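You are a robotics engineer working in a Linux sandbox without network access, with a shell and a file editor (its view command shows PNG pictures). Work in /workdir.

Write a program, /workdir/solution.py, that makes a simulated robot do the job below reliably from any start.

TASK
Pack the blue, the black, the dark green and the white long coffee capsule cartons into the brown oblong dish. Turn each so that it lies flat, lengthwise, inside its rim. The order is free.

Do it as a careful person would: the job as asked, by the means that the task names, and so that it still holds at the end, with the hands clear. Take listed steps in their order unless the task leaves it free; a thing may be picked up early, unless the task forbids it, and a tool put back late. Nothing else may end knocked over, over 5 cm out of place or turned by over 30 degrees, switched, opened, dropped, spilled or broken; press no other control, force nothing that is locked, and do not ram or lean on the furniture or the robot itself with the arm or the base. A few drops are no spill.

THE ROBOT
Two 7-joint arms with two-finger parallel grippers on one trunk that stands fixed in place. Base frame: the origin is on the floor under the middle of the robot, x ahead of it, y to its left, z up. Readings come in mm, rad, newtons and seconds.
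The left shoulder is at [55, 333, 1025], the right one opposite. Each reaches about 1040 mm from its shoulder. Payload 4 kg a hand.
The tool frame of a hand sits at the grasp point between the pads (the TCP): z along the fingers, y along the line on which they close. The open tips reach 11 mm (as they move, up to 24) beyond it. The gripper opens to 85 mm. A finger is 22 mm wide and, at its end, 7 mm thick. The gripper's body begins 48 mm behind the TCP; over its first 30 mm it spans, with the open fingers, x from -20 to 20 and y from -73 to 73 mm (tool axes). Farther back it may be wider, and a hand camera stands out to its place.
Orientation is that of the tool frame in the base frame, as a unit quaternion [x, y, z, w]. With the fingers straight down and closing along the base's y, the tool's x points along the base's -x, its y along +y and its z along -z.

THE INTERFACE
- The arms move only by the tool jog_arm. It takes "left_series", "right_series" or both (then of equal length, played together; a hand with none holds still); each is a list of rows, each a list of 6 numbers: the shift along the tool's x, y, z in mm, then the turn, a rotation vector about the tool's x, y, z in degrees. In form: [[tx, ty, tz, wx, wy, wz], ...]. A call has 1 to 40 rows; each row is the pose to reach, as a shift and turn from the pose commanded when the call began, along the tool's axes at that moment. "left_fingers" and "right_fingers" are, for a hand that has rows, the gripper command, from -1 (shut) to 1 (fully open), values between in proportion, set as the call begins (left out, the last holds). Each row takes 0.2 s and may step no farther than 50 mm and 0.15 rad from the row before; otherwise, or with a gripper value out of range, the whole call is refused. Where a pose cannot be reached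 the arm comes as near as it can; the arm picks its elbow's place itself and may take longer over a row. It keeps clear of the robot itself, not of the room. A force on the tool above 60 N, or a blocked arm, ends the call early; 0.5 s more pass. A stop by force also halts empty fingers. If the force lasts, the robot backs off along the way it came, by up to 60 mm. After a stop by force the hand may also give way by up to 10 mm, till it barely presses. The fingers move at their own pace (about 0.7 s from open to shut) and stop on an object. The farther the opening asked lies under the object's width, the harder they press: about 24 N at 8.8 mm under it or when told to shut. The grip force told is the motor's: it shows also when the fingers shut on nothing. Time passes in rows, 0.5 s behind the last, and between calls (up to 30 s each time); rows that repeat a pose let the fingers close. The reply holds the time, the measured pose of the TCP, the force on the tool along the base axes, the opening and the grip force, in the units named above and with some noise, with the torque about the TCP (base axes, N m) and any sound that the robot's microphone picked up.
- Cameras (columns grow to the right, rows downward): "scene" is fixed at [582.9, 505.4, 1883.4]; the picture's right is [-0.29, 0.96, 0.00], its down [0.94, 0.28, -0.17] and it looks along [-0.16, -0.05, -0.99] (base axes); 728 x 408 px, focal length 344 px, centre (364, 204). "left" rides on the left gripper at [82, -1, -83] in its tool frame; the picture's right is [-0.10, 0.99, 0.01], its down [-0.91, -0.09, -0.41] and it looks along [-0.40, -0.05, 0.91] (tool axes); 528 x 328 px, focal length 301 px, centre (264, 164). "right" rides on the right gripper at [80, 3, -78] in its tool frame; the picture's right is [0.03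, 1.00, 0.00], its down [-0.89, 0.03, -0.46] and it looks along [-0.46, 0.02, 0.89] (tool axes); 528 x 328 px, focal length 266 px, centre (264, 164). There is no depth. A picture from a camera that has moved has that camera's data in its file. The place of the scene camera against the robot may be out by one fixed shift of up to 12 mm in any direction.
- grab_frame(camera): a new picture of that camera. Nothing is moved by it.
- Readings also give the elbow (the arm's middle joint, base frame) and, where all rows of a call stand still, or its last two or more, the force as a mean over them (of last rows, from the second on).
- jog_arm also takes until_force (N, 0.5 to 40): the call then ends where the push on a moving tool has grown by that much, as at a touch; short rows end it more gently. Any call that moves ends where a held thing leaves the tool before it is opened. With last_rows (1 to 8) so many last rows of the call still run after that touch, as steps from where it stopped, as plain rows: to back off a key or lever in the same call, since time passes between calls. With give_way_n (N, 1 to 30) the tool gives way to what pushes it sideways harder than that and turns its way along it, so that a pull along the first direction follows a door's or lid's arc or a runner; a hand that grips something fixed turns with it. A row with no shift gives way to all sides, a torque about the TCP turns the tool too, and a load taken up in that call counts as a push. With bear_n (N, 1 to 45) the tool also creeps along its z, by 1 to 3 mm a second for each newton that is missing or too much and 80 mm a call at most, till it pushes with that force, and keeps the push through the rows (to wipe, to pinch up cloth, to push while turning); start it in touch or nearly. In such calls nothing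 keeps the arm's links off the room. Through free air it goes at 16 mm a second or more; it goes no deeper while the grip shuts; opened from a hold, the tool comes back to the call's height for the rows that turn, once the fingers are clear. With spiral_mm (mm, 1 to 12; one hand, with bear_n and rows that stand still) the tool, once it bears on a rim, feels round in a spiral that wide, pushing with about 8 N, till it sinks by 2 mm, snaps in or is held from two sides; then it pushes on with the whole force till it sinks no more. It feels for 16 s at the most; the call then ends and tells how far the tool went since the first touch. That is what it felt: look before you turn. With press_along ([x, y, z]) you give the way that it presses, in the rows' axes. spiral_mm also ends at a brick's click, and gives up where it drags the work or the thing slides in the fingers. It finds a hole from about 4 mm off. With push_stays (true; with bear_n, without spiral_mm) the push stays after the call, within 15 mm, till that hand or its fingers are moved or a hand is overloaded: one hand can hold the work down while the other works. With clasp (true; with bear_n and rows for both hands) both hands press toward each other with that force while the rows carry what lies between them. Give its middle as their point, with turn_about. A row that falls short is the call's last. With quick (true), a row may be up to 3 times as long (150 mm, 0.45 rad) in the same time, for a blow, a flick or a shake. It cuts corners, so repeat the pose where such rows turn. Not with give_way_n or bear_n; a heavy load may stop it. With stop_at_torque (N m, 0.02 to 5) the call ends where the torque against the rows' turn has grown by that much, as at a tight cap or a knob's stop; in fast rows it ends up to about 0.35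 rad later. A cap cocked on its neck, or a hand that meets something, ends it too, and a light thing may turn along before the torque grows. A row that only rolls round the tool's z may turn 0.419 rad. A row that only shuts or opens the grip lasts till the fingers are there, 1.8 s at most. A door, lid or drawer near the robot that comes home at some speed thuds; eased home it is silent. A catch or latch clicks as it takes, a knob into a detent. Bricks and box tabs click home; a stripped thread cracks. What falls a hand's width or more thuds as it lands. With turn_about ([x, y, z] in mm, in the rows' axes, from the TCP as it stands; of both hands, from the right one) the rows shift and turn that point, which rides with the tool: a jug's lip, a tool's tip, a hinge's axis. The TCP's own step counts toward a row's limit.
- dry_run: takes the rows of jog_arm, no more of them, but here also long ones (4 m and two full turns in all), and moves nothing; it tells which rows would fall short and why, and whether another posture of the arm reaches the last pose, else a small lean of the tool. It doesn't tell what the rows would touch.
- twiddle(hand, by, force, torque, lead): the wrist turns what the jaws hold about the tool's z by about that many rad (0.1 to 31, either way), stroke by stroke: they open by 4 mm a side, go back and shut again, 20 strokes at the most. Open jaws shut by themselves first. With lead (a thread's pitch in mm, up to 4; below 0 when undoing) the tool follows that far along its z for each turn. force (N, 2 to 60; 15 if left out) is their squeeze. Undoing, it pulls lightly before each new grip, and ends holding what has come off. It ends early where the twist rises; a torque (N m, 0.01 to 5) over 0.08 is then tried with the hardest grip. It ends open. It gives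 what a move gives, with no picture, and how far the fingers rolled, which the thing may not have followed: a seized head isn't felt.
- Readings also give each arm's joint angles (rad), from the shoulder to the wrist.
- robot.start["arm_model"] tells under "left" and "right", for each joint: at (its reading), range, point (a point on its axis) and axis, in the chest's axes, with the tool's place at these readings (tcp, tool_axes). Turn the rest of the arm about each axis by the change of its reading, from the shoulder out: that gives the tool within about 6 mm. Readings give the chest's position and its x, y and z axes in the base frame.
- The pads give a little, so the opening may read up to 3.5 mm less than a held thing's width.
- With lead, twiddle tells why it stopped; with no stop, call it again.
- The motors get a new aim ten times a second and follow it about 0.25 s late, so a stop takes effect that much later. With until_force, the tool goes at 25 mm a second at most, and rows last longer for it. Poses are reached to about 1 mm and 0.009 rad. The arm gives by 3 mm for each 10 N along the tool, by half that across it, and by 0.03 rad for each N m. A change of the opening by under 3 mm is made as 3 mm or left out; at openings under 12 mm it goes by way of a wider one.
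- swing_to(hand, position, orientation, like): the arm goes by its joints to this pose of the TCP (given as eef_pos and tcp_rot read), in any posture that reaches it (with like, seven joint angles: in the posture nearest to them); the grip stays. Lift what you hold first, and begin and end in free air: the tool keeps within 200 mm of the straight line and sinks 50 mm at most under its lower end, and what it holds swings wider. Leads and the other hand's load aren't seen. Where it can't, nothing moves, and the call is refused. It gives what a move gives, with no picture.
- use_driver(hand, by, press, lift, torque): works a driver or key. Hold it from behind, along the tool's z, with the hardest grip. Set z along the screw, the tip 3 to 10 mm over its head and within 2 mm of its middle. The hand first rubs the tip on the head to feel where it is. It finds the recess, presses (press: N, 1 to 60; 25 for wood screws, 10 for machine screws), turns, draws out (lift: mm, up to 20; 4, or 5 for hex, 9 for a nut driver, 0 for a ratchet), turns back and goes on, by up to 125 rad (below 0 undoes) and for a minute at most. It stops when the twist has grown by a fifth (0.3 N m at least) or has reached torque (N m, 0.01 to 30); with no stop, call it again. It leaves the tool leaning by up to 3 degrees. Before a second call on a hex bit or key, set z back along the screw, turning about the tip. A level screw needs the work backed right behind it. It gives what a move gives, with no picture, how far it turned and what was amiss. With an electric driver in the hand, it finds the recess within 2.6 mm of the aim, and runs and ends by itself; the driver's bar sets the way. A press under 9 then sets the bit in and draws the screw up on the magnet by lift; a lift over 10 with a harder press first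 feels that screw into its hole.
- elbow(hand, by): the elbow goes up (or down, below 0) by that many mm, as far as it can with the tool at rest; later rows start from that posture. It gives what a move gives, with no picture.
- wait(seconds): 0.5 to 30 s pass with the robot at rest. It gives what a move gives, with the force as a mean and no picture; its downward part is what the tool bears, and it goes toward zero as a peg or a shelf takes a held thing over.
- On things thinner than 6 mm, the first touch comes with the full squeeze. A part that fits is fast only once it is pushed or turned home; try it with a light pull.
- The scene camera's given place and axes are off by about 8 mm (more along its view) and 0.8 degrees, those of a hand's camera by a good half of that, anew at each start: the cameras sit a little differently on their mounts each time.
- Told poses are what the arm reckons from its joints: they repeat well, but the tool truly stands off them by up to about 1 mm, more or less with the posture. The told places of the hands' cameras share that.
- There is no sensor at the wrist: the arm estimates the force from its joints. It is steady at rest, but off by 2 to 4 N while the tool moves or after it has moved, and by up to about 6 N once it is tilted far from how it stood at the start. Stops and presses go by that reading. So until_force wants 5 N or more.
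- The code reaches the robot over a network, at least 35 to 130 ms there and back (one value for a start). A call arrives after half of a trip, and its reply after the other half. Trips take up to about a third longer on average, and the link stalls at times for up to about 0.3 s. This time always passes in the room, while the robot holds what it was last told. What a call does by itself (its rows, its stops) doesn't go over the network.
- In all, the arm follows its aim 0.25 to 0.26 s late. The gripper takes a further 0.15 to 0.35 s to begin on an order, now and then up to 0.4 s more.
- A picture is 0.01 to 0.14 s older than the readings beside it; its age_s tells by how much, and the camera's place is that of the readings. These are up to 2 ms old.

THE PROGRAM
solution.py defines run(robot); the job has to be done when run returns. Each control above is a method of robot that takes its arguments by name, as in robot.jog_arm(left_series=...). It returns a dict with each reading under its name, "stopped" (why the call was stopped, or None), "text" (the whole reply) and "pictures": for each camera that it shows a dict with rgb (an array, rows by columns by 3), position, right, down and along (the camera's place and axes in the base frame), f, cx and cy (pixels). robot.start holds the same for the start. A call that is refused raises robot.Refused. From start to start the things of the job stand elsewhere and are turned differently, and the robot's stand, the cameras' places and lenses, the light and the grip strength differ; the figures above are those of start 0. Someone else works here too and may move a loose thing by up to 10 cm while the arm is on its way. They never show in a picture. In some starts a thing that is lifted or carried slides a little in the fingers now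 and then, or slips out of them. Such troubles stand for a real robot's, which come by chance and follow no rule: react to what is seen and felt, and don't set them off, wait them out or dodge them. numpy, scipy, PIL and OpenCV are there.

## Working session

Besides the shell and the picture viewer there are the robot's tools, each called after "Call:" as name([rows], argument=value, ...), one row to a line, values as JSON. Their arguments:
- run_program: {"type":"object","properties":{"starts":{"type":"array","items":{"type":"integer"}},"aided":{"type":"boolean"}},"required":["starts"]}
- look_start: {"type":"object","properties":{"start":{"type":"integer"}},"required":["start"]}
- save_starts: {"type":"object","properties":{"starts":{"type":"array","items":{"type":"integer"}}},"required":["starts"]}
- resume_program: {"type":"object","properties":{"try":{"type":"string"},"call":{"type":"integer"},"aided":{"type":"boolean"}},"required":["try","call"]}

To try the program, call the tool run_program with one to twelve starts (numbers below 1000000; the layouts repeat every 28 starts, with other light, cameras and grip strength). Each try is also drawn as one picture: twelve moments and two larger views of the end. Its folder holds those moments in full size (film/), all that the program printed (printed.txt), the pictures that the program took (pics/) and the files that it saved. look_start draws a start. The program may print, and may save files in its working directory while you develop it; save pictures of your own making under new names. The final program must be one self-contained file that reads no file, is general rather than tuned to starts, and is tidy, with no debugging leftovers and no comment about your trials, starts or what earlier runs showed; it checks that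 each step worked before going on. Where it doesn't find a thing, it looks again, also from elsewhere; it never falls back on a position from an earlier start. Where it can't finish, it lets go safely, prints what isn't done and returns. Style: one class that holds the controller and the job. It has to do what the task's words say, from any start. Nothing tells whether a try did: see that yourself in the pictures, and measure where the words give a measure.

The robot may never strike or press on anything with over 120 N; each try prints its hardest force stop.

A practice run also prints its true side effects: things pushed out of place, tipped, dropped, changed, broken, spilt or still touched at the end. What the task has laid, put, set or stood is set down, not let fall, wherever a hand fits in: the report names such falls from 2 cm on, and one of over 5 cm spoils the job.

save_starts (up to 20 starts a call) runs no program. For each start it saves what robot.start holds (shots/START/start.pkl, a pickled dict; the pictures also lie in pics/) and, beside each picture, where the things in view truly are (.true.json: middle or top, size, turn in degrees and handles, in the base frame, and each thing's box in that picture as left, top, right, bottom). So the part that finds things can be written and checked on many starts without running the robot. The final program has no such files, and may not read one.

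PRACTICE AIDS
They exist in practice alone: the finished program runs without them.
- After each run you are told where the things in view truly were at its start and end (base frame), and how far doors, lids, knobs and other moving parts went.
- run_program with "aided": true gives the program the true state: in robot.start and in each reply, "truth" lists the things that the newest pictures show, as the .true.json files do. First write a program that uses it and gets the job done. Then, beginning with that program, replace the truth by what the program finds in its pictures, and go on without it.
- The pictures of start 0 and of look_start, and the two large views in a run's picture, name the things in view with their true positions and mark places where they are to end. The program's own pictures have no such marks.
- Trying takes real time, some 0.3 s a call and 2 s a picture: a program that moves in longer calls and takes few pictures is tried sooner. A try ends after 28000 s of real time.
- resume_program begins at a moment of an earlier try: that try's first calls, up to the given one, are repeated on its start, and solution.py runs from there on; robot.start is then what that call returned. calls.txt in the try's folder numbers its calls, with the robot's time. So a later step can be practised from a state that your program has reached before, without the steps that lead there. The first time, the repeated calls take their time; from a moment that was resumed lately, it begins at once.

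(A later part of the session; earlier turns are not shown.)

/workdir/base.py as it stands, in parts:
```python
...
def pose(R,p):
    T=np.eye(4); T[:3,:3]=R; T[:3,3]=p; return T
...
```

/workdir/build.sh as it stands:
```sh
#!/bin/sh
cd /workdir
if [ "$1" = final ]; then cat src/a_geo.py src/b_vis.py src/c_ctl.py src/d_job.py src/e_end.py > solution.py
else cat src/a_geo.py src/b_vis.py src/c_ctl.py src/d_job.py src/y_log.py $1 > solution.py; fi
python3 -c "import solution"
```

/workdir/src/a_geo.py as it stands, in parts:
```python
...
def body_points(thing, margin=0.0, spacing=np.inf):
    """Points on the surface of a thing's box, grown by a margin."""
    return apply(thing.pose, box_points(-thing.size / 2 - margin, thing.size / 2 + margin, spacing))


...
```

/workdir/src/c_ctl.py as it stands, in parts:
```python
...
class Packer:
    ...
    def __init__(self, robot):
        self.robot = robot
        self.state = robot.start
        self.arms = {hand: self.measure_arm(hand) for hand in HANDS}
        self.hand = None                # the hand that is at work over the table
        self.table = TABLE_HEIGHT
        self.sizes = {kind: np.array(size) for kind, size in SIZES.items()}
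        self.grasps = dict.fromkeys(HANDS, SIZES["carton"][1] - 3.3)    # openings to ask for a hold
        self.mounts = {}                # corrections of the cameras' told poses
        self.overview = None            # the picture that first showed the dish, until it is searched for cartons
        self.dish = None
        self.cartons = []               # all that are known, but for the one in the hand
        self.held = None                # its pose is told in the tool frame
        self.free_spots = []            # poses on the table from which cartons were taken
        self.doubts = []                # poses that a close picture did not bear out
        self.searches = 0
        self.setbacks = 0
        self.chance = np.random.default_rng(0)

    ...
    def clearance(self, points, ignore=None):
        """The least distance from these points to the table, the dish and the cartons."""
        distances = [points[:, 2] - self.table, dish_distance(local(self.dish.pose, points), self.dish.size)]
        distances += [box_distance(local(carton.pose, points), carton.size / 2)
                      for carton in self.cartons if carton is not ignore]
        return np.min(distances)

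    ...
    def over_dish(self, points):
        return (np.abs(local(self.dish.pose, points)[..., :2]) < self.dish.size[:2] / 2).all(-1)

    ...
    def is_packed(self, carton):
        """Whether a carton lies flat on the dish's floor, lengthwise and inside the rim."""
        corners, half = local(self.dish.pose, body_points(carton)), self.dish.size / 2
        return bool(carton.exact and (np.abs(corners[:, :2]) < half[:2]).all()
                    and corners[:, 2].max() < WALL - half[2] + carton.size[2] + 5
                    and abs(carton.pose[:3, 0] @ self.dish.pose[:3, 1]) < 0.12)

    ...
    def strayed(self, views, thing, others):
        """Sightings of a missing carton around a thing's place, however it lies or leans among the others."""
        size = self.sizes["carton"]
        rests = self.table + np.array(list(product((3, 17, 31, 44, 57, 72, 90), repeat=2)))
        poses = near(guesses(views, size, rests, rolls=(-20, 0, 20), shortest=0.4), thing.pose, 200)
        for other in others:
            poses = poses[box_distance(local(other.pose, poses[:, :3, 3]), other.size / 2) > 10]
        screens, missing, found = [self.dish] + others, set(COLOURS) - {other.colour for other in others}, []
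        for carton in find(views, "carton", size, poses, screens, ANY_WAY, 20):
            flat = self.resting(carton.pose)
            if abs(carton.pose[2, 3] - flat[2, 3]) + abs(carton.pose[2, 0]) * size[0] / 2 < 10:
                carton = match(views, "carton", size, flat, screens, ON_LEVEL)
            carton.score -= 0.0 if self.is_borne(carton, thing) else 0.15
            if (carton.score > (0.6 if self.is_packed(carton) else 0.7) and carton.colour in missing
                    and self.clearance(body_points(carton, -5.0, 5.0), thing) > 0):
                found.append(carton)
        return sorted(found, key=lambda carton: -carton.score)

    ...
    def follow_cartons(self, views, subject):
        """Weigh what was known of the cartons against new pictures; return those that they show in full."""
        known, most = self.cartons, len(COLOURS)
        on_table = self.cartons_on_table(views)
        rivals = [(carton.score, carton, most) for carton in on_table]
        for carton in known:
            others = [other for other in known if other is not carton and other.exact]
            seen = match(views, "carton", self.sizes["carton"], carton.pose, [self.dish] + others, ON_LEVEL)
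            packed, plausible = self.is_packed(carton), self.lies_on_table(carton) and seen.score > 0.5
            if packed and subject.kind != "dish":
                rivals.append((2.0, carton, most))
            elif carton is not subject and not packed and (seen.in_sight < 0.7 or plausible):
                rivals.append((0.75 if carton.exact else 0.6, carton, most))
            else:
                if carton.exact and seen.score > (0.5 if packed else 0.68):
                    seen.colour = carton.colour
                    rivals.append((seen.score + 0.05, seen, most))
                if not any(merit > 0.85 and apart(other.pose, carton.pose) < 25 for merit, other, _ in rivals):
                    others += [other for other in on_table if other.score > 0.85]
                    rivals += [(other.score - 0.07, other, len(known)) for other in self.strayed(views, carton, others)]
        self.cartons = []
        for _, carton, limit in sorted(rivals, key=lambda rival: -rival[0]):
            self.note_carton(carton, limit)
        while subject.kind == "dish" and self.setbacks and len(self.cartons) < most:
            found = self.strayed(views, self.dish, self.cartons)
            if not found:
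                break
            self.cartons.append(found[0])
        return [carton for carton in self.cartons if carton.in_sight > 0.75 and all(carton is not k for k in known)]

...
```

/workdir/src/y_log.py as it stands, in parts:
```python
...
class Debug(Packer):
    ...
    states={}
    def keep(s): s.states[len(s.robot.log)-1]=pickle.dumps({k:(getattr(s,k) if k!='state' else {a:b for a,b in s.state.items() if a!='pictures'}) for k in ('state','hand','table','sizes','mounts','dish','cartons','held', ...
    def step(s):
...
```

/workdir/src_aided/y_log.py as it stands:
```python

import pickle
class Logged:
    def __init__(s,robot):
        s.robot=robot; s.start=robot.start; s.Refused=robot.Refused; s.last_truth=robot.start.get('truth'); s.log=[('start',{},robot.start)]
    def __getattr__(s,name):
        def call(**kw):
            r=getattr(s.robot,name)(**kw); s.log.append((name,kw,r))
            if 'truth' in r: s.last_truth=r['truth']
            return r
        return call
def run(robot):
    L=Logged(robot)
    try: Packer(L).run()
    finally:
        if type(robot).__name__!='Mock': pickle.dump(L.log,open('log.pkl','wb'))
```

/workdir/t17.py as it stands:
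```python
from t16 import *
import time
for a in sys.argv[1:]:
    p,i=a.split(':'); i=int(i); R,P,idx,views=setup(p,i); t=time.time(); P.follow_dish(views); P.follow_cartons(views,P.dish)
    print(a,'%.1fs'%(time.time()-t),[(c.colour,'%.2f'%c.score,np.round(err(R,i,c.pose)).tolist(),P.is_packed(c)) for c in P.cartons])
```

View /workdir/v/b.png

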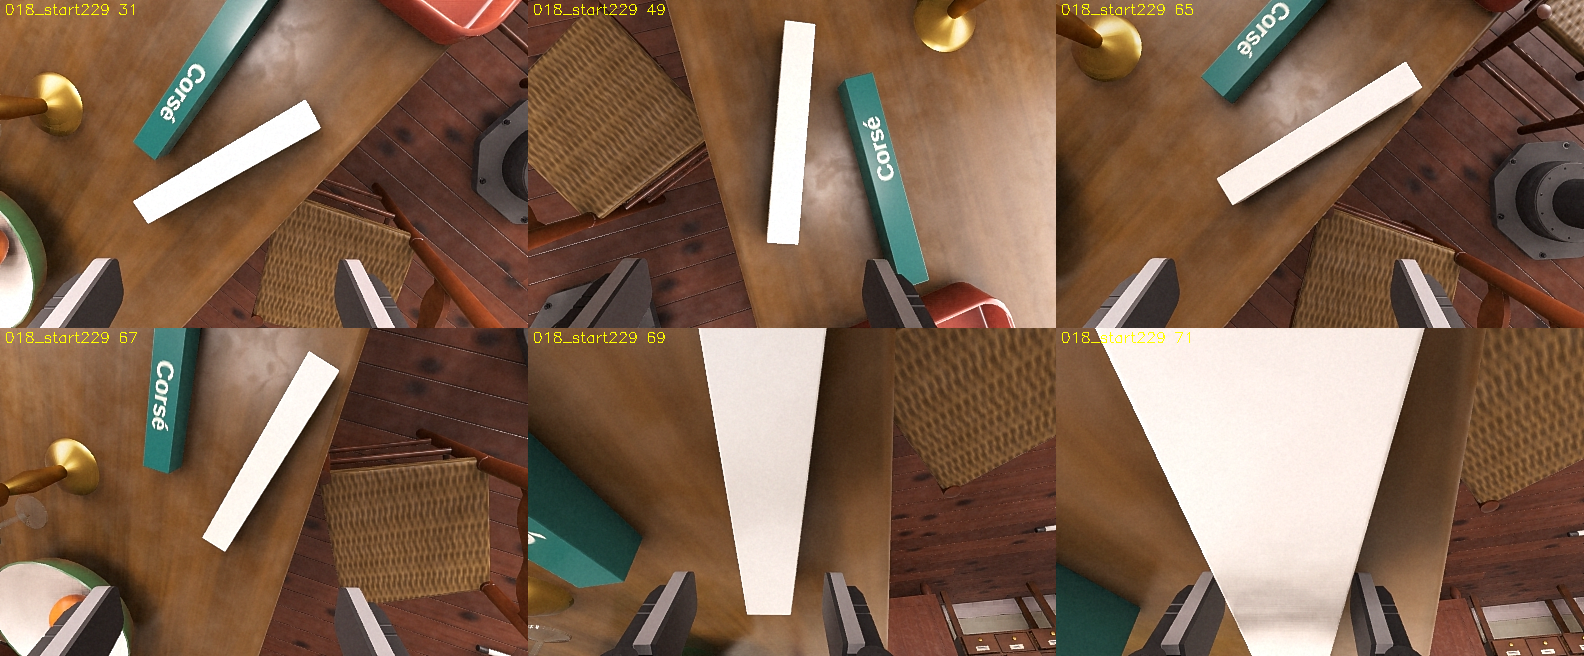

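View /workdir/v/a.png

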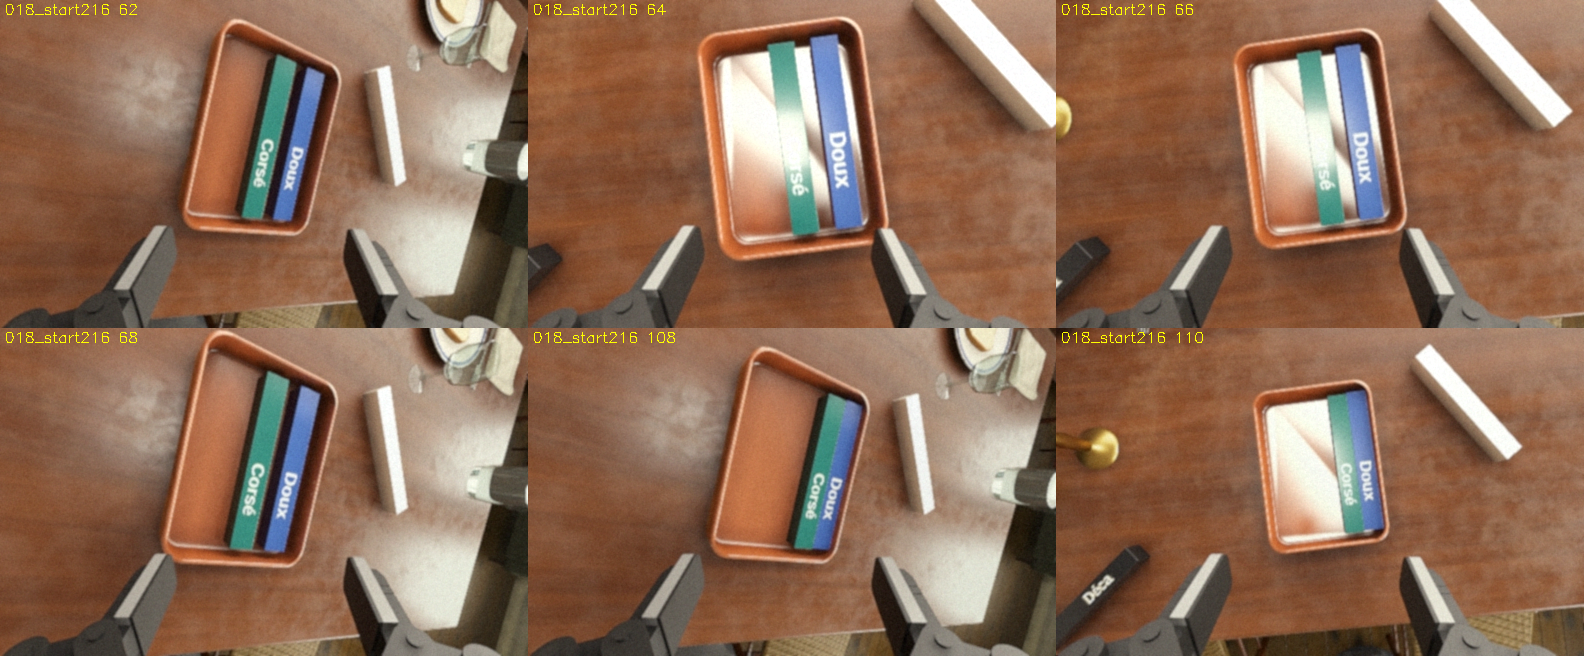

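```bash
cd /workdir && python3 - <<'E'
p='src/c_ctl.py'; s=open(p).read()
s=s.replace('''            if (carton.score > (0.6 if self.is_packed(carton) else 0.7) and carton.colour in missing
                    and self.clearance(body_points(carton, -5.0, 5.0), thing) > 0):
''','''            # An outline that runs along the dish can borrow edges from the cartons under it.
            along = self.over_dish(flat[:3, 3]) and abs(carton.pose[:3, 0] @ self.dish.pose[:3, 0]) > 0.99
            if (carton.score > (0.62 if self.is_packed(carton) else 0.82 if along else 0.7)
                    and carton.colour in missing and self.clearance(body_points(carton, -5.0, 5.0), thing) > 0):
''')
s=s.replace('''        while subject.kind == "dish" and self.setbacks and len(self.cartons) < most:
''','''        self.lost_track |= len(self.cartons) < len(known)
        while subject.kind == "dish" and (self.lost_track or self.searches > 1) and len(self.cartons) < most:
''')
s=s.replace('''        self.searches = 0
''','''        self.lost_track = False         # whether a carton that was known has gone missing
        self.searches = 0
''')
open(p,'w').write(s)
p='src/y_log.py'; s=open(p).read()
s=s.replace("'doubts','setbacks')","'doubts','setbacks','searches','lost_track')")
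open(p,'w').write(s)
E
sed -i 's/t=time.time(); /t=time.time(); P.lost_track=True; /' t17.py; ./build.sh; python3 t17.py 018_start216:64 018_start216:110 018_start216:100 018_start216:156 013_start153:106 013_start153:117 014_start190:89 017_start223:59; sed -n '/def note_dish/,$p' src/c_ctl.py
```

```text
018_start216:64 3.0s [('blue', '0.95', [2.0, -1.0, 2.0], True), ('dark green', '0.92', [-2.0, 2.0, 2.0], True), ('white', '0.76', [-1.0, 2.0, 2.0], False)]
018_start216:110 3.0s [('dark green', '0.95', [2.0, -1.0, 2.0], True), ('blue', '0.85', [2.0, -2.0, 2.0], True), ('white', '0.82', [1.0, -3.0, 2.0], False)]
018_start216:100 0.9s [('blue', '0.98', [4.0, 1.0, 2.0], True), ('dark green', '0.87', [-4.0, 0.0, 2.0], True), ('white', '0.81', [2.0, -2.0, 2.0], False), ('black', '0.69', [-5.0, -1.0, 2.0], False)]
018_start216:156 2.7s [('dark green', '0.95', [2.0, -0.0, 2.0], True), ('blue', '0.88', [2.0, -1.0, 2.0], True), ('white', '0.82', [-2.0, 1.0, 2.0], True)]
013_start153:106 9.0s [('dark green', '0.95', [-0.0, -2.0, 3.0], False), ('blue', '0.74', [-2.0, -0.0, 3.0], True), ('black', '0.65', [-2.0, 0.0, 3.0], True), ('white', '0.59', [-2.0, -1.0, 3.0], True)]
013_start153:117 11.6s [('dark green', '0.98', [0.0, 2.0, 3.0], False), ('blue', '0.73', [-2.0, -0.0, 3.0], True), ('black', '0.71', [-1.0, -0.0, 3.0], True)]
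014_start190:89 2.9s [('black', '0.94', [-2.0, -1.0, -0.0], True), ('blue', '0.89', [-1.0, -2.0, -0.0], True), ('white', '0.85', [1.0, 1.0, -0.0], False), ('dark green', '0.81', [-1.0, 1.0, -0.0], False)]
017_start223:59 3.3s [('dark green', '0.92', [-4.0, -1.0, 1.0], False), ('blue', '0.96', [1.0, 0.0, 1.0], True), ('white', '0.83', [-1.0, -1.0, 1.0], True), ('black', '0.87', [-2.0, 1.0, 1.0], False)]
    def note_dish(self, dish):
        """Take a sighting of the dish as true. What lies in it has gone along; its y points away from the robot."""
        if self.dish:
            moved = facing(dish.pose, self.dish.pose[:3, 1]) @ np.linalg.inv(self.dish.pose)
            for carton in filter(self.is_packed, self.cartons):
                carton.pose = moved @ carton.pose
        dish.pose = facing(dish.pose, dish.pose[:3, 3] - self.arms[self.nearer_hand(dish.pose)].shoulder)
        self.dish = dish

    def note_carton(self, carton, most=len(COLOURS)):
        """Take a sighting of a carton as true, unless enough are known or something else is in its place."""
        if len(self.cartons) < most and self.clearance(body_points(carton, -8.0, 10.0)) > 0:
            self.cartons.append(carton)

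    def is_credible(self, carton):
        """Whether a sighting is clear enough; less will do where a carton is expected or has long been sought."""
        if carton.in_sight < 0.9 or not carton.colour:
            return carton.score > 0.68
        expected = any(apart(carton.pose, other.pose) < 30 for other in self.cartons)
        return carton.score > (0.6 if expected else np.clip(0.72 - 0.02 * self.searches, 0.56, 0.68))

    def cartons_on_table(self, views):
        size = self.sizes["carton"]
        poses = guesses(views, size, [(self.table, self.table)])
        poses = near(poses[~self.over_dish(poses[:, :3, 3])], self.dish.pose, 900)
        return list(filter(self.is_credible, find(views, "carton", size, poses, [self.dish], ON_LEVEL, 12)))

    def is_borne(self, carton, ignore):
        """Whether something bears a carton up: both its halves, or outside the dish at least one."""
        core = box_points(5 - carton.size / 2, carton.size / 2 - 5, 5.0)
        borne = [self.clearance(apply(shift(z=-14) @ carton.pose, core[end * core[:, 0] > -15]), ignore) < 0
                 for end in (-1, 1)]
        return all(borne) if self.over_dish(apply(carton.pose, core)).any() else any(borne)

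    def strayed(self, views, thing, others):
        """Sightings of a missing carton around a thing's place, however it lies or leans among the others."""
        size = self.sizes["carton"]
        rests = self.table + np.array(list(product((3, 17, 31, 44, 57, 72, 90), repeat=2)))
        poses = near(guesses(views, size, rests, rolls=(-20, 0, 20), shortest=0.4), thing.pose, 200)
        for other in others:
            poses = poses[box_distance(local(other.pose, poses[:, :3, 3]), other.size / 2) > 10]
        screens, missing, found = [self.dish] + others, set(COLOURS) - {other.colour for other in others}, []
        for carton in find(views, "carton", size, poses, screens, ANY_WAY, 20):
            flat = self.resting(carton.pose)
            if abs(carton.pose[2, 3] - flat[2, 3]) + abs(carton.pose[2, 0]) * size[0] / 2 < 10:
                carton = match(views, "carton", size, flat, screens, ON_LEVEL)
            carton.score -= 0.0 if self.is_borne(carton, thing) else 0.15
            # An outline that runs along the dish can borrow edges from the cartons under it.
            along = self.over_dish(flat[:3, 3]) and abs(carton.pose[:3, 0] @ self.dish.pose[:3, 0]) > 0.99
            if (carton.score > (0.62 if self.is_packed(carton) else 0.82 if along else 0.7)
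                    and carton.colour in missing and self.clearance(body_points(carton, -5.0, 5.0), thing) > 0):
                found.append(carton)
        return sorted(found, key=lambda carton: -carton.score)

    def survey(self, view):
        """Add what is still unknown from a picture that shows much of the table, if only roughly."""
        size = self.sizes["dish"]
        found = find([view], "dish", size, guesses([view], size, [(self.table, self.table)]), [], ON_LEVEL, 3)
        if found and found[0].score > 0.6:
            if not self.knows_dish():
                self.note_dish(found[0])
                self.overview = view
            elif view.name == "scene" and apart(found[0].pose, self.dish.pose) < 70:
                view.camera = shift(*(self.dish.pose - found[0].pose)[:2, 3]) @ view.camera
                self.mounts["scene"] = np.linalg.inv(view.told) @ view.camera
        if self.knows_dish() and self.dish.exact:
            self.overview = None
            for carton in self.cartons_on_table([view]):
                self.note_carton(carton)

    def search(self):
        """Swing an arm elsewhere, which frees what it hid, and look around from high up."""
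        hand, bearing = HANDS[self.searches % 2], (45, 0, 75)[self.searches // 2 % 3]
        self.searches += 1
        shoulder = self.arms[hand].shoulder
        pose = (shift(*shoulder[:2], OVER_CHAIRS + 60) @ turn("z", bearing * np.sign(shoulder[1])) @ shift(480)
                @ turn("y", -45) @ DOWN)
        self.use(hand, pose)
        self.fly(pose)
        for name in ("scene", hand):
            self.survey(self.picture(name))

    def calibrate(self, views, thing):
        """Find how a camera sits on its hand; the first time, also the table's height and the dish's size."""
        size = self.sizes[thing.kind]
        rests = self.table + np.array([(-10, -10), (0, 0), (10, 10)])
        used, sightings = [], []
        for view in views:
            place, radius = (sightings[0].pose, 28) if sightings else (thing.pose, 160)
            found = find([view], thing.kind, size, near(guesses([view], size, rests), place, radius), [], ANY_LEVEL, 3)
            if found and found[0].score > 0.7:
                used.append(view)
                sightings.append(found[0])
        if len(used) < 3:
            self.forget(thing)
            raise RuntimeError(f"the {thing.kind} is not where it was seen")
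        mount, size, pose = adjust(used, sightings, self.table + size[2] / 2, 1.5 if self.mounts else 30.0)
        if min(support([view], thing.kind, size, pose[None], [])[0][0] for view in used) < 0.6:
            raise RuntimeError(f"the pictures of the {thing.kind} disagree")
        if not self.mounts:
            self.table, self.sizes[thing.kind], thing.pose = pose[2, 3] - size[2] / 2, size, pose
        self.mounts[self.hand] = mount
        for view in views:
            view.camera = view.told @ mount

    def follow_dish(self, views):
        size = self.sizes["dish"]
        poses = np.concatenate([guesses(views, size, [(self.table, self.table)]), [self.dish.pose]])
        found = find(views, "dish", size, poses, list(filter(self.is_packed, self.cartons)), ON_LEVEL[:6] + (0,), 3)
        if not found or found[0].score < 0.6:
            self.forget(self.dish)
            raise RuntimeError("the dish is not where it was seen")
        self.note_dish(found[0])

    def follow_cartons(self, views, subject):
        """Weigh what was known of the cartons against new pictures; return those that they show in full."""
        known, most = self.cartons, len(COLOURS)
        on_table = self.cartons_on_table(views)
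        rivals = [(carton.score, carton, most) for carton in on_table]
        for carton in known:
            others = [other for other in known if other is not carton and other.exact]
            seen = match(views, "carton", self.sizes["carton"], carton.pose, [self.dish] + others, ON_LEVEL)
            packed, plausible = self.is_packed(carton), self.lies_on_table(carton) and seen.score > 0.5
            if packed and subject.kind != "dish":
                rivals.append((2.0, carton, most))
            elif carton is not subject and not packed and (seen.in_sight < 0.7 or plausible):
                rivals.append((0.75 if carton.exact else 0.6, carton, most))
            else:
                if carton.exact and seen.score > (0.5 if packed else 0.68):
                    seen.colour = carton.colour
                    rivals.append((seen.score + 0.05, seen, most))
                if not any(merit > 0.85 and apart(other.pose, carton.pose) < 25 for merit, other, _ in rivals):
                    others += [other for other in on_table if other.score > 0.85]
                    rivals += [(other.score - 0.07, other, len(known)) for other in self.strayed(views, carton, others)]
        self.cartons = []
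        for _, carton, limit in sorted(rivals, key=lambda rival: -rival[0]):
            self.note_carton(carton, limit)
        self.lost_track |= len(self.cartons) < len(known)
        while subject.kind == "dish" and (self.lost_track or self.searches > 1) and len(self.cartons) < most:
            found = self.strayed(views, self.dish, self.cartons)
            if not found:
                break
            self.cartons.append(found[0])
        return [carton for carton in self.cartons if carton.in_sight > 0.75 and all(carton is not k for k in known)]

    def look(self, hand, thing, next_pose=None):
        """Look at a thing from several sides; return the cartons that were seen in full."""
        views = []
        for pose in self.spread_views(hand, thing, self.tool(hand) if next_pose is None else next_pose):
            self.use(hand, pose)
            self.travel(self.within_reach(self.raised(pose, CRUISE)), opening=OPEN)
            views.append(self.picture(hand))
        if hand not in self.mounts:
            self.calibrate(views, thing)
        if thing.kind == "dish":
            self.follow_dish(views)
        return self.follow_cartons(views, thing)

    def confirm(self, thing):
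        """Whether a thing is still in its place, by a close picture; a second look from outside outweighs that."""
        screens = [other for other in [self.dish] + self.cartons if other is not thing]
        seen = match([self.picture(self.hand)], thing.kind, thing.size, thing.pose, screens, SLIGHTLY)
        step = step_between(thing.pose, seen.pose)
        if (seen.weakest_side > 0.4 and np.hypot(*step[:2]) < 5 and abs(step[5]) < 2.5
                or any(apart(pose, thing.pose) < 4 for pose in self.doubts)):
            return True
        self.doubts.append(thing.pose)
        return False
```

```bash
cd /workdir && ./build.sh final && awk 'length>120{print FILENAME": "FNR}' solution.py; python3 - <<'E'
import ast,re,collections
s=open('/workdir/solution.py').read(); t=ast.parse(s)
words=collections.Counter(re.findall(r'\w+',s))
for n in ast.walk(t):
    if isinstance(n,ast.FunctionDef):
        if words[n.name]<2: print('unused def',n.name)
        st={x.id for x in ast.walk(n) if isinstance(x,ast.Name) and isinstance(x.ctx,ast.Store)}|{a.arg for a in n.args.args}
        ld={x.id for x in ast.walk(n) if isinstance(x,ast.Name) and isinstance(x.ctx,ast.Load)}
        if st-ld-{'_'}: print(n.name,st-ld)
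for n in t.body:
    if isinstance(n,ast.Assign) and words[n.targets[0].id]<2: print('unused',n.targets[0].id)
print(re.findall(r'.*(?:truth|open\(|pickle|start \d|layout|trial).*',s)); print(len(s.splitlines()))
E
md5sum solution.py
```

```text
unused def __init__
[]
1365
1b23a8dc4957307dc717d51e7bfc3fdd  solution.py
```

Call:
run_program(starts=[1008,1037,1066,1095,1124,1153,1182,1211,1240,1269,1298,1327])

```text
start 1008: the program ran to its end; ended at 210 s after 110 calls; force stops 0; side effects: none; picture: runs/019_start1008/film.png
truly, at the start (base frame, mm): coffee capsule box middle [378.0, 892.0, 776.0], turned 131.0 degrees; gratin dish top [469.0, 496.0, 764.0], turned 137.0 degrees; coffee capsule box middle [725.0, 200.0, 776.0], turned -115.0 degrees; coffee capsule box middle [766.0, 475.0, 776.0], turned 4.0 degrees; coffee capsule box middle [139.0, 627.0, 776.0], turned -132.0 degrees; gratin dish middle [469.0, 496.0, 785.0], turned 137.0 degrees
truly, at the end (base frame, mm): coffee capsule box middle [476.0, 489.0, 782.0], turned 136.0 degrees; gratin dish top [469.0, 496.0, 764.0], turned 137.0 degrees; coffee capsule box middle [503.0, 465.0, 782.0], turned -44.0 degrees; coffee capsule box middle [428.0, 536.0, 782.0], turned -44.0 degrees; coffee capsule box middle [528.0, 439.0, 782.0], turned 136.0 degrees; gratin dish middle [469.0, 496.0, 785.0], turned 137.0 degrees
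Done: all four cartons lie flat and lengthwise in the dish.

start 1037: the program ran to its end; ended at 265 s after 111 calls; force stops 0; side effects: none; picture: runs/019_start1037/film.png
truly, at the start (base frame, mm): coffee capsule box middle [209.0, -781.0, 782.0], turned -28.0 degrees; gratin dish top [511.0, -574.0, 770.0], turned -16.0 degrees; coffee capsule box middle [658.0, -325.0, 782.0], turned -132.0 degrees; coffee capsule box middle [117.0, -717.0, 782.0], turned 134.0 degrees; coffee capsule box middle [513.0, -206.0, 782.0], turned 133.0 degrees; water carafe middle [112.0, -1157.0, 859.0], turned 84.0 degrees
truly, at the end (base frame, mm): coffee capsule box middle [557.0, -588.0, 788.0], turned -17.0 degrees; gratin dish top [511.0, -574.0, 770.0], turned -16.0 degrees; coffee capsule box middle [523.0, -577.0, 788.0], turned 163.0 degrees; coffee capsule box middle [592.0, -599.0, 788.0], turned 163.0 degrees; coffee capsule box middle [459.0, -559.0, 788.0], turned 164.0 degrees; gratin dish middle [511.0, -574.0, 792.0], turned -16.0 degrees
Done: all four cartons lie flat and lengthwise in the dish.

start 1066: the program ran to its end; ended at 218 s after 108 calls; force stops 0; side effects: none; picture: runs/019_start1066/film.png
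truly, at the start (base frame, mm): coffee capsule box middle [229.0, -772.0, 776.0], turned -137.0 degrees; gratin dish top [600.0, -500.0, 764.0], turned 45.0 degrees; coffee capsule box middle [379.0, -665.0, 776.0], turned 111.0 degrees; coffee capsule box middle [811.0, -206.0, 776.0], turned 20.0 degrees; coffee capsule box middle [629.0, -281.0, 776.0], turned -142.0 degrees; water carafe middle [150.0, -1103.0, 853.0], turned 41.0 degrees
truly, at the end (base frame, mm): coffee capsule box middle [634.0, -468.0, 782.0], turned -135.0 degrees; gratin dish top [600.0, -500.0, 764.0], turned 45.0 degrees; coffee capsule box middle [608.0, -493.0, 782.0], turned -135.0 degrees; coffee capsule box middle [561.0, -540.0, 782.0], turned 45.0 degrees; coffee capsule box middle [658.0, -442.0, 782.0], turned -135.0 degrees; gratin dish middle [600.0, -500.0, 786.0], turned 45.0 degrees
Done: all four cartons lie flat and lengthwise in the dish.

start 1095: the program ran to its end; ended at 428 s after 175 calls; force stops 0; side effects: none; picture: runs/019_start1095/film.png
truly, at the start (base frame, mm): coffee capsule box middle [900.0, -224.0, 777.0], turned 84.0 degrees; gratin dish top [763.0, -524.0, 765.0], turned 44.0 degrees; coffee capsule box middle [231.0, -682.0, 777.0], turned -54.0 degrees; coffee capsule box middle [422.0, -711.0, 777.0], turned 16.0 degrees; coffee capsule box middle [681.0, -14.0, 777.0], turned -72.0 degrees
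truly, at the end (base frame, mm): coffee capsule box middle [723.0, -562.0, 783.0], turned 43.0 degrees; gratin dish top [763.0, -524.0, 765.0], turned 44.0 degrees; coffee capsule box middle [799.0, -491.0, 783.0], turned 44.0 degrees; coffee capsule box middle [825.0, -466.0, 783.0], turned -137.0 degrees; coffee capsule box middle [773.0, -516.0, 783.0], turned -136.0 degrees
Setback: the blue carton slipped from the fingers.
Setback: the blue carton slipped from the fingers.
Setback: the dark green carton has moved.
Setback: the dark green carton has moved.
Setback: the dark green carton slipped from the fingers.
Done: all four cartons lie flat and lengthwise in the dish.

start 1124: the program ran to its end; ended at 255 s after 127 calls; force stops 0; side effects: none; picture: runs/019_start1124/film.png
truly, at the start (base frame, mm): coffee capsule box middle [813.0, -464.0, 777.0], turned -34.0 degrees; gratin dish top [476.0, -495.0, 765.0], turned 55.0 degrees; coffee capsule box middle [687.0, -137.0, 777.0], turned 151.0 degrees; coffee capsule box middle [159.0, -770.0, 777.0], turned 156.0 degrees; coffee capsule box middle [386.0, -927.0, 777.0], turned -147.0 degrees; gratin dish middle [476.0, -495.0, 786.0], turned 55.0 degrees
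truly, at the end (base frame, mm): coffee capsule box middle [444.0, -543.0, 783.0], turned 56.0 degrees; gratin dish top [476.0, -495.0, 765.0], turned 55.0 degrees; coffee capsule box middle [483.0, -486.0, 783.0], turned 55.0 degrees; coffee capsule box middle [523.0, -426.0, 783.0], turned -125.0 degrees; coffee capsule box middle [503.0, -456.0, 783.0], turned -125.0 degrees; gratin dish middle [476.0, -495.0, 786.0], turned 55.0 degrees
Done: all four cartons lie flat and lengthwise in the dish.

start 1153: the program ran to its end; ended at 328 s after 150 calls; force stops 0; side effects: none; picture: runs/019_start1153/film.png
truly, at the start (base frame, mm): coffee capsule box middle [988.0, -210.0, 786.0], turned 44.0 degrees; gratin dish top [850.0, 135.0, 774.0], turned -84.0 degrees; coffee capsule box middle [894.0, 415.0, 786.0], turned 1.0 degrees; coffee capsule box middle [792.0, -273.0, 786.0], turned 26.0 degrees; coffee capsule box middle [791.0, 431.0, 786.0], turned 161.0 degrees
truly, at the end (base frame, mm): coffee capsule box middle [846.0, 190.0, 792.0], turned 96.0 degrees; gratin dish top [850.0, 135.0, 774.0], turned -84.0 degrees; coffee capsule box middle [854.0, 122.0, 792.0], turned -84.0 degrees; coffee capsule box middle [859.0, 87.0, 792.0], turned 96.0 degrees; coffee capsule box middle [861.0, 51.0, 792.0], turned 96.0 degrees
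Setback: the white carton slipped from the fingers.
Done: all four cartons lie flat and lengthwise in the dish.

start 1182: the program ran to its end; ended at 278 s after 139 calls; force stops 0; side effects: none; picture: runs/019_start1182/film.png
truly, at the start (base frame, mm): coffee capsule box middle [186.0, -957.0, 774.0], turned -107.0 degrees; gratin dish top [533.0, -721.0, 762.0], turned -140.0 degrees; coffee capsule box middle [738.0, -574.0, 774.0], turned -127.0 degrees; coffee capsule box middle [635.0, -392.0, 774.0], turned -79.0 degrees; coffee capsule box middle [175.0, -556.0, 774.0], turned -57.0 degrees; water carafe middle [109.0, -1207.0, 851.0], turned 23.0 degrees
truly, at the end (base frame, mm): coffee capsule box middle [569.0, -691.0, 780.0], turned -139.0 degrees; gratin dish top [533.0, -721.0, 762.0], turned -140.0 degrees; coffee capsule box middle [491.0, -760.0, 780.0], turned -139.0 degrees; coffee capsule box middle [596.0, -668.0, 780.0], turned -139.0 degrees; coffee capsule box middle [541.0, -717.0, 780.0], turned 40.0 degrees
Setback: the fingers met something on their way down.
Setback: the dark green carton slipped from the fingers.
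Done: all four cartons lie flat and lengthwise in the dish.

start 1211: the program ran to its end; ended at 291 s after 149 calls; force stops 0; side effects: none; picture: runs/019_start1211/film.png
truly, at the start (base frame, mm): coffee capsule box middle [227.0, 721.0, 785.0], turned -99.0 degrees; gratin dish top [492.0, 432.0, 773.0], turned 133.0 degrees; coffee capsule box middle [725.0, 325.0, 785.0], turned 95.0 degrees; coffee capsule box middle [800.0, 104.0, 785.0], turned -58.0 degrees; coffee capsule box middle [177.0, 590.0, 785.0], turned -137.0 degrees; candlestick middle [324.0, 847.0, 837.0], turned 149.0 degrees; clementine middle [140.0, 1005.0, 805.0], turned 114.0 degrees; gratin dish middle [492.0, 432.0, 794.0], turned 133.0 degrees; fruit bowl middle [142.0, 1006.0, 803.0], turned 114.0 degrees
truly, at the end (base frame, mm): coffee capsule box middle [501.0, 424.0, 791.0], turned 133.0 degrees; gratin dish top [492.0, 432.0, 773.0], turned 133.0 degrees; coffee capsule box middle [526.0, 398.0, 791.0], turned 133.0 degrees; coffee capsule box middle [456.0, 475.0, 791.0], turned -47.0 degrees; coffee capsule box middle [551.0, 372.0, 791.0], turned 135.0 degrees; gratin dish middle [492.0, 432.0, 794.0], turned 133.0 degrees
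Setback: the white carton slipped from the fingers.
Setback: the dark green carton slipped from the fingers.
Setback: the blue carton slipped from the fingers.
Done: all four cartons lie flat and lengthwise in the dish.

start 1240: the program ran to its end; ended at 345 s after 163 calls; force stops 0; side effects: none; picture: runs/019_start1240/film.png
truly, at the start (base frame, mm): coffee capsule box middle [848.0, 239.0, 783.0], turned -169.0 degrees; gratin dish top [465.0, 481.0, 771.0], turned 140.0 degrees; coffee capsule box middle [136.0, 668.0, 783.0], turned -131.0 degrees; coffee capsule box middle [647.0, 195.0, 783.0], turned -112.0 degrees; coffee capsule box middle [339.0, 734.0, 783.0], turned -121.0 degrees; gratin dish middle [465.0, 481.0, 793.0], turned 140.0 degrees
truly, at the end (base frame, mm): coffee capsule box middle [424.0, 517.0, 789.0], turned 140.0 degrees; gratin dish top [465.0, 481.0, 771.0], turned 140.0 degrees; coffee capsule box middle [530.0, 428.0, 789.0], turned 140.0 degrees; coffee capsule box middle [475.0, 475.0, 789.0], turned -40.0 degrees; coffee capsule box middle [503.0, 452.0, 789.0], turned 140.0 degrees; gratin dish middle [465.0, 481.0, 793.0], turned 140.0 degrees
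Setback: the dark green carton slipped from the fingers.
Setback: the dark green carton slipped from the fingers.
Done: all four cartons lie flat and lengthwise in the dish.

start 1269: the program ran to its end; ended at 335 s after 156 calls; force stops 0; side effects: none; picture: runs/019_start1269/film.png
truly, at the start (base frame, mm): coffee capsule box middle [536.0, -885.0, 769.0], turned 128.0 degrees; gratin dish top [526.0, -512.0, 757.0], turned 48.0 degrees; coffee capsule box middle [185.0, -788.0, 769.0], turned 135.0 degrees; coffee capsule box middle [816.0, -417.0, 769.0], turned 131.0 degrees; coffee capsule box middle [715.0, -152.0, 769.0], turned -64.0 degrees; gratin dish middle [526.0, -512.0, 778.0], turned 48.0 degrees
truly, at the end (base frame, mm): coffee capsule box middle [534.0, -507.0, 775.0], turned -133.0 degrees; gratin dish top [526.0, -512.0, 757.0], turned 48.0 degrees; coffee capsule box middle [556.0, -478.0, 775.0], turned -132.0 degrees; coffee capsule box middle [490.0, -555.0, 775.0], turned 48.0 degrees; coffee capsule box middle [582.0, -452.0, 775.0], turned -132.0 degrees; gratin dish middle [526.0, -512.0, 778.0], turned 48.0 degrees
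Setback: the dark green carton slipped from the fingers.
Setback: the dark green carton slipped from the fingers.
Setback: the dark green carton slipped from the fingers.
Done: all four cartons lie flat and lengthwise in the dish.

start 1298: the program ran to its end; ended at 215 s after 109 calls; force stops 0; side effects: none; picture: runs/019_start1298/film.png
truly, at the start (base frame, mm): coffee capsule box middle [819.0, 315.0, 782.0], turned -144.0 degrees; gratin dish top [549.0, 471.0, 770.0], turned 136.0 degrees; coffee capsule box middle [866.0, 98.0, 782.0], turned -151.0 degrees; coffee capsule box middle [372.0, 571.0, 782.0], turned -43.0 degrees; coffee capsule box middle [144.0, 682.0, 782.0], turned 18.0 degrees; gratin dish middle [549.0, 471.0, 791.0], turned 136.0 degrees
truly, at the end (base frame, mm): coffee capsule box middle [558.0, 461.0, 788.0], turned -44.0 degrees; gratin dish top [549.0, 471.0, 770.0], turned 136.0 degrees; coffee capsule box middle [511.0, 509.0, 788.0], turned 136.0 degrees; coffee capsule box middle [585.0, 437.0, 788.0], turned -44.0 degrees; coffee capsule box middle [611.0, 413.0, 788.0], turned -44.0 degrees; gratin dish middle [549.0, 471.0, 791.0], turned 136.0 degrees
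Done: all four cartons lie flat and lengthwise in the dish.

start 1327: the program ran to its end; ended at 219 s after 108 calls; force stops 0; side effects: none; picture: runs/019_start1327/film.png
truly, at the start (base frame, mm): coffee capsule box middle [829.0, 654.0, 771.0], turned 124.0 degrees; gratin dish top [501.0, 701.0, 759.0], turned -137.0 degrees; coffee capsule box middle [233.0, 856.0, 771.0], turned 60.0 degrees; coffee capsule box middle [743.0, 418.0, 771.0], turned -135.0 degrees; coffee capsule box middle [465.0, 1007.0, 771.0], turned 60.0 degrees; gratin dish middle [501.0, 701.0, 781.0], turned -137.0 degrees
truly, at the end (base frame, mm): coffee capsule box middle [508.0, 707.0, 777.0], turned -137.0 degrees; gratin dish top [501.0, 701.0, 759.0], turned -137.0 degrees; coffee capsule box middle [563.0, 758.0, 777.0], turned 44.0 degrees; coffee capsule box middle [536.0, 734.0, 777.0], turned -136.0 degrees; coffee capsule box middle [463.0, 661.0, 777.0], turned 44.0 degrees; gratin dish middle [501.0, 701.0, 781.0], turned -137.0 degrees
Done: all four cartons lie flat and lengthwise in the dish.
```

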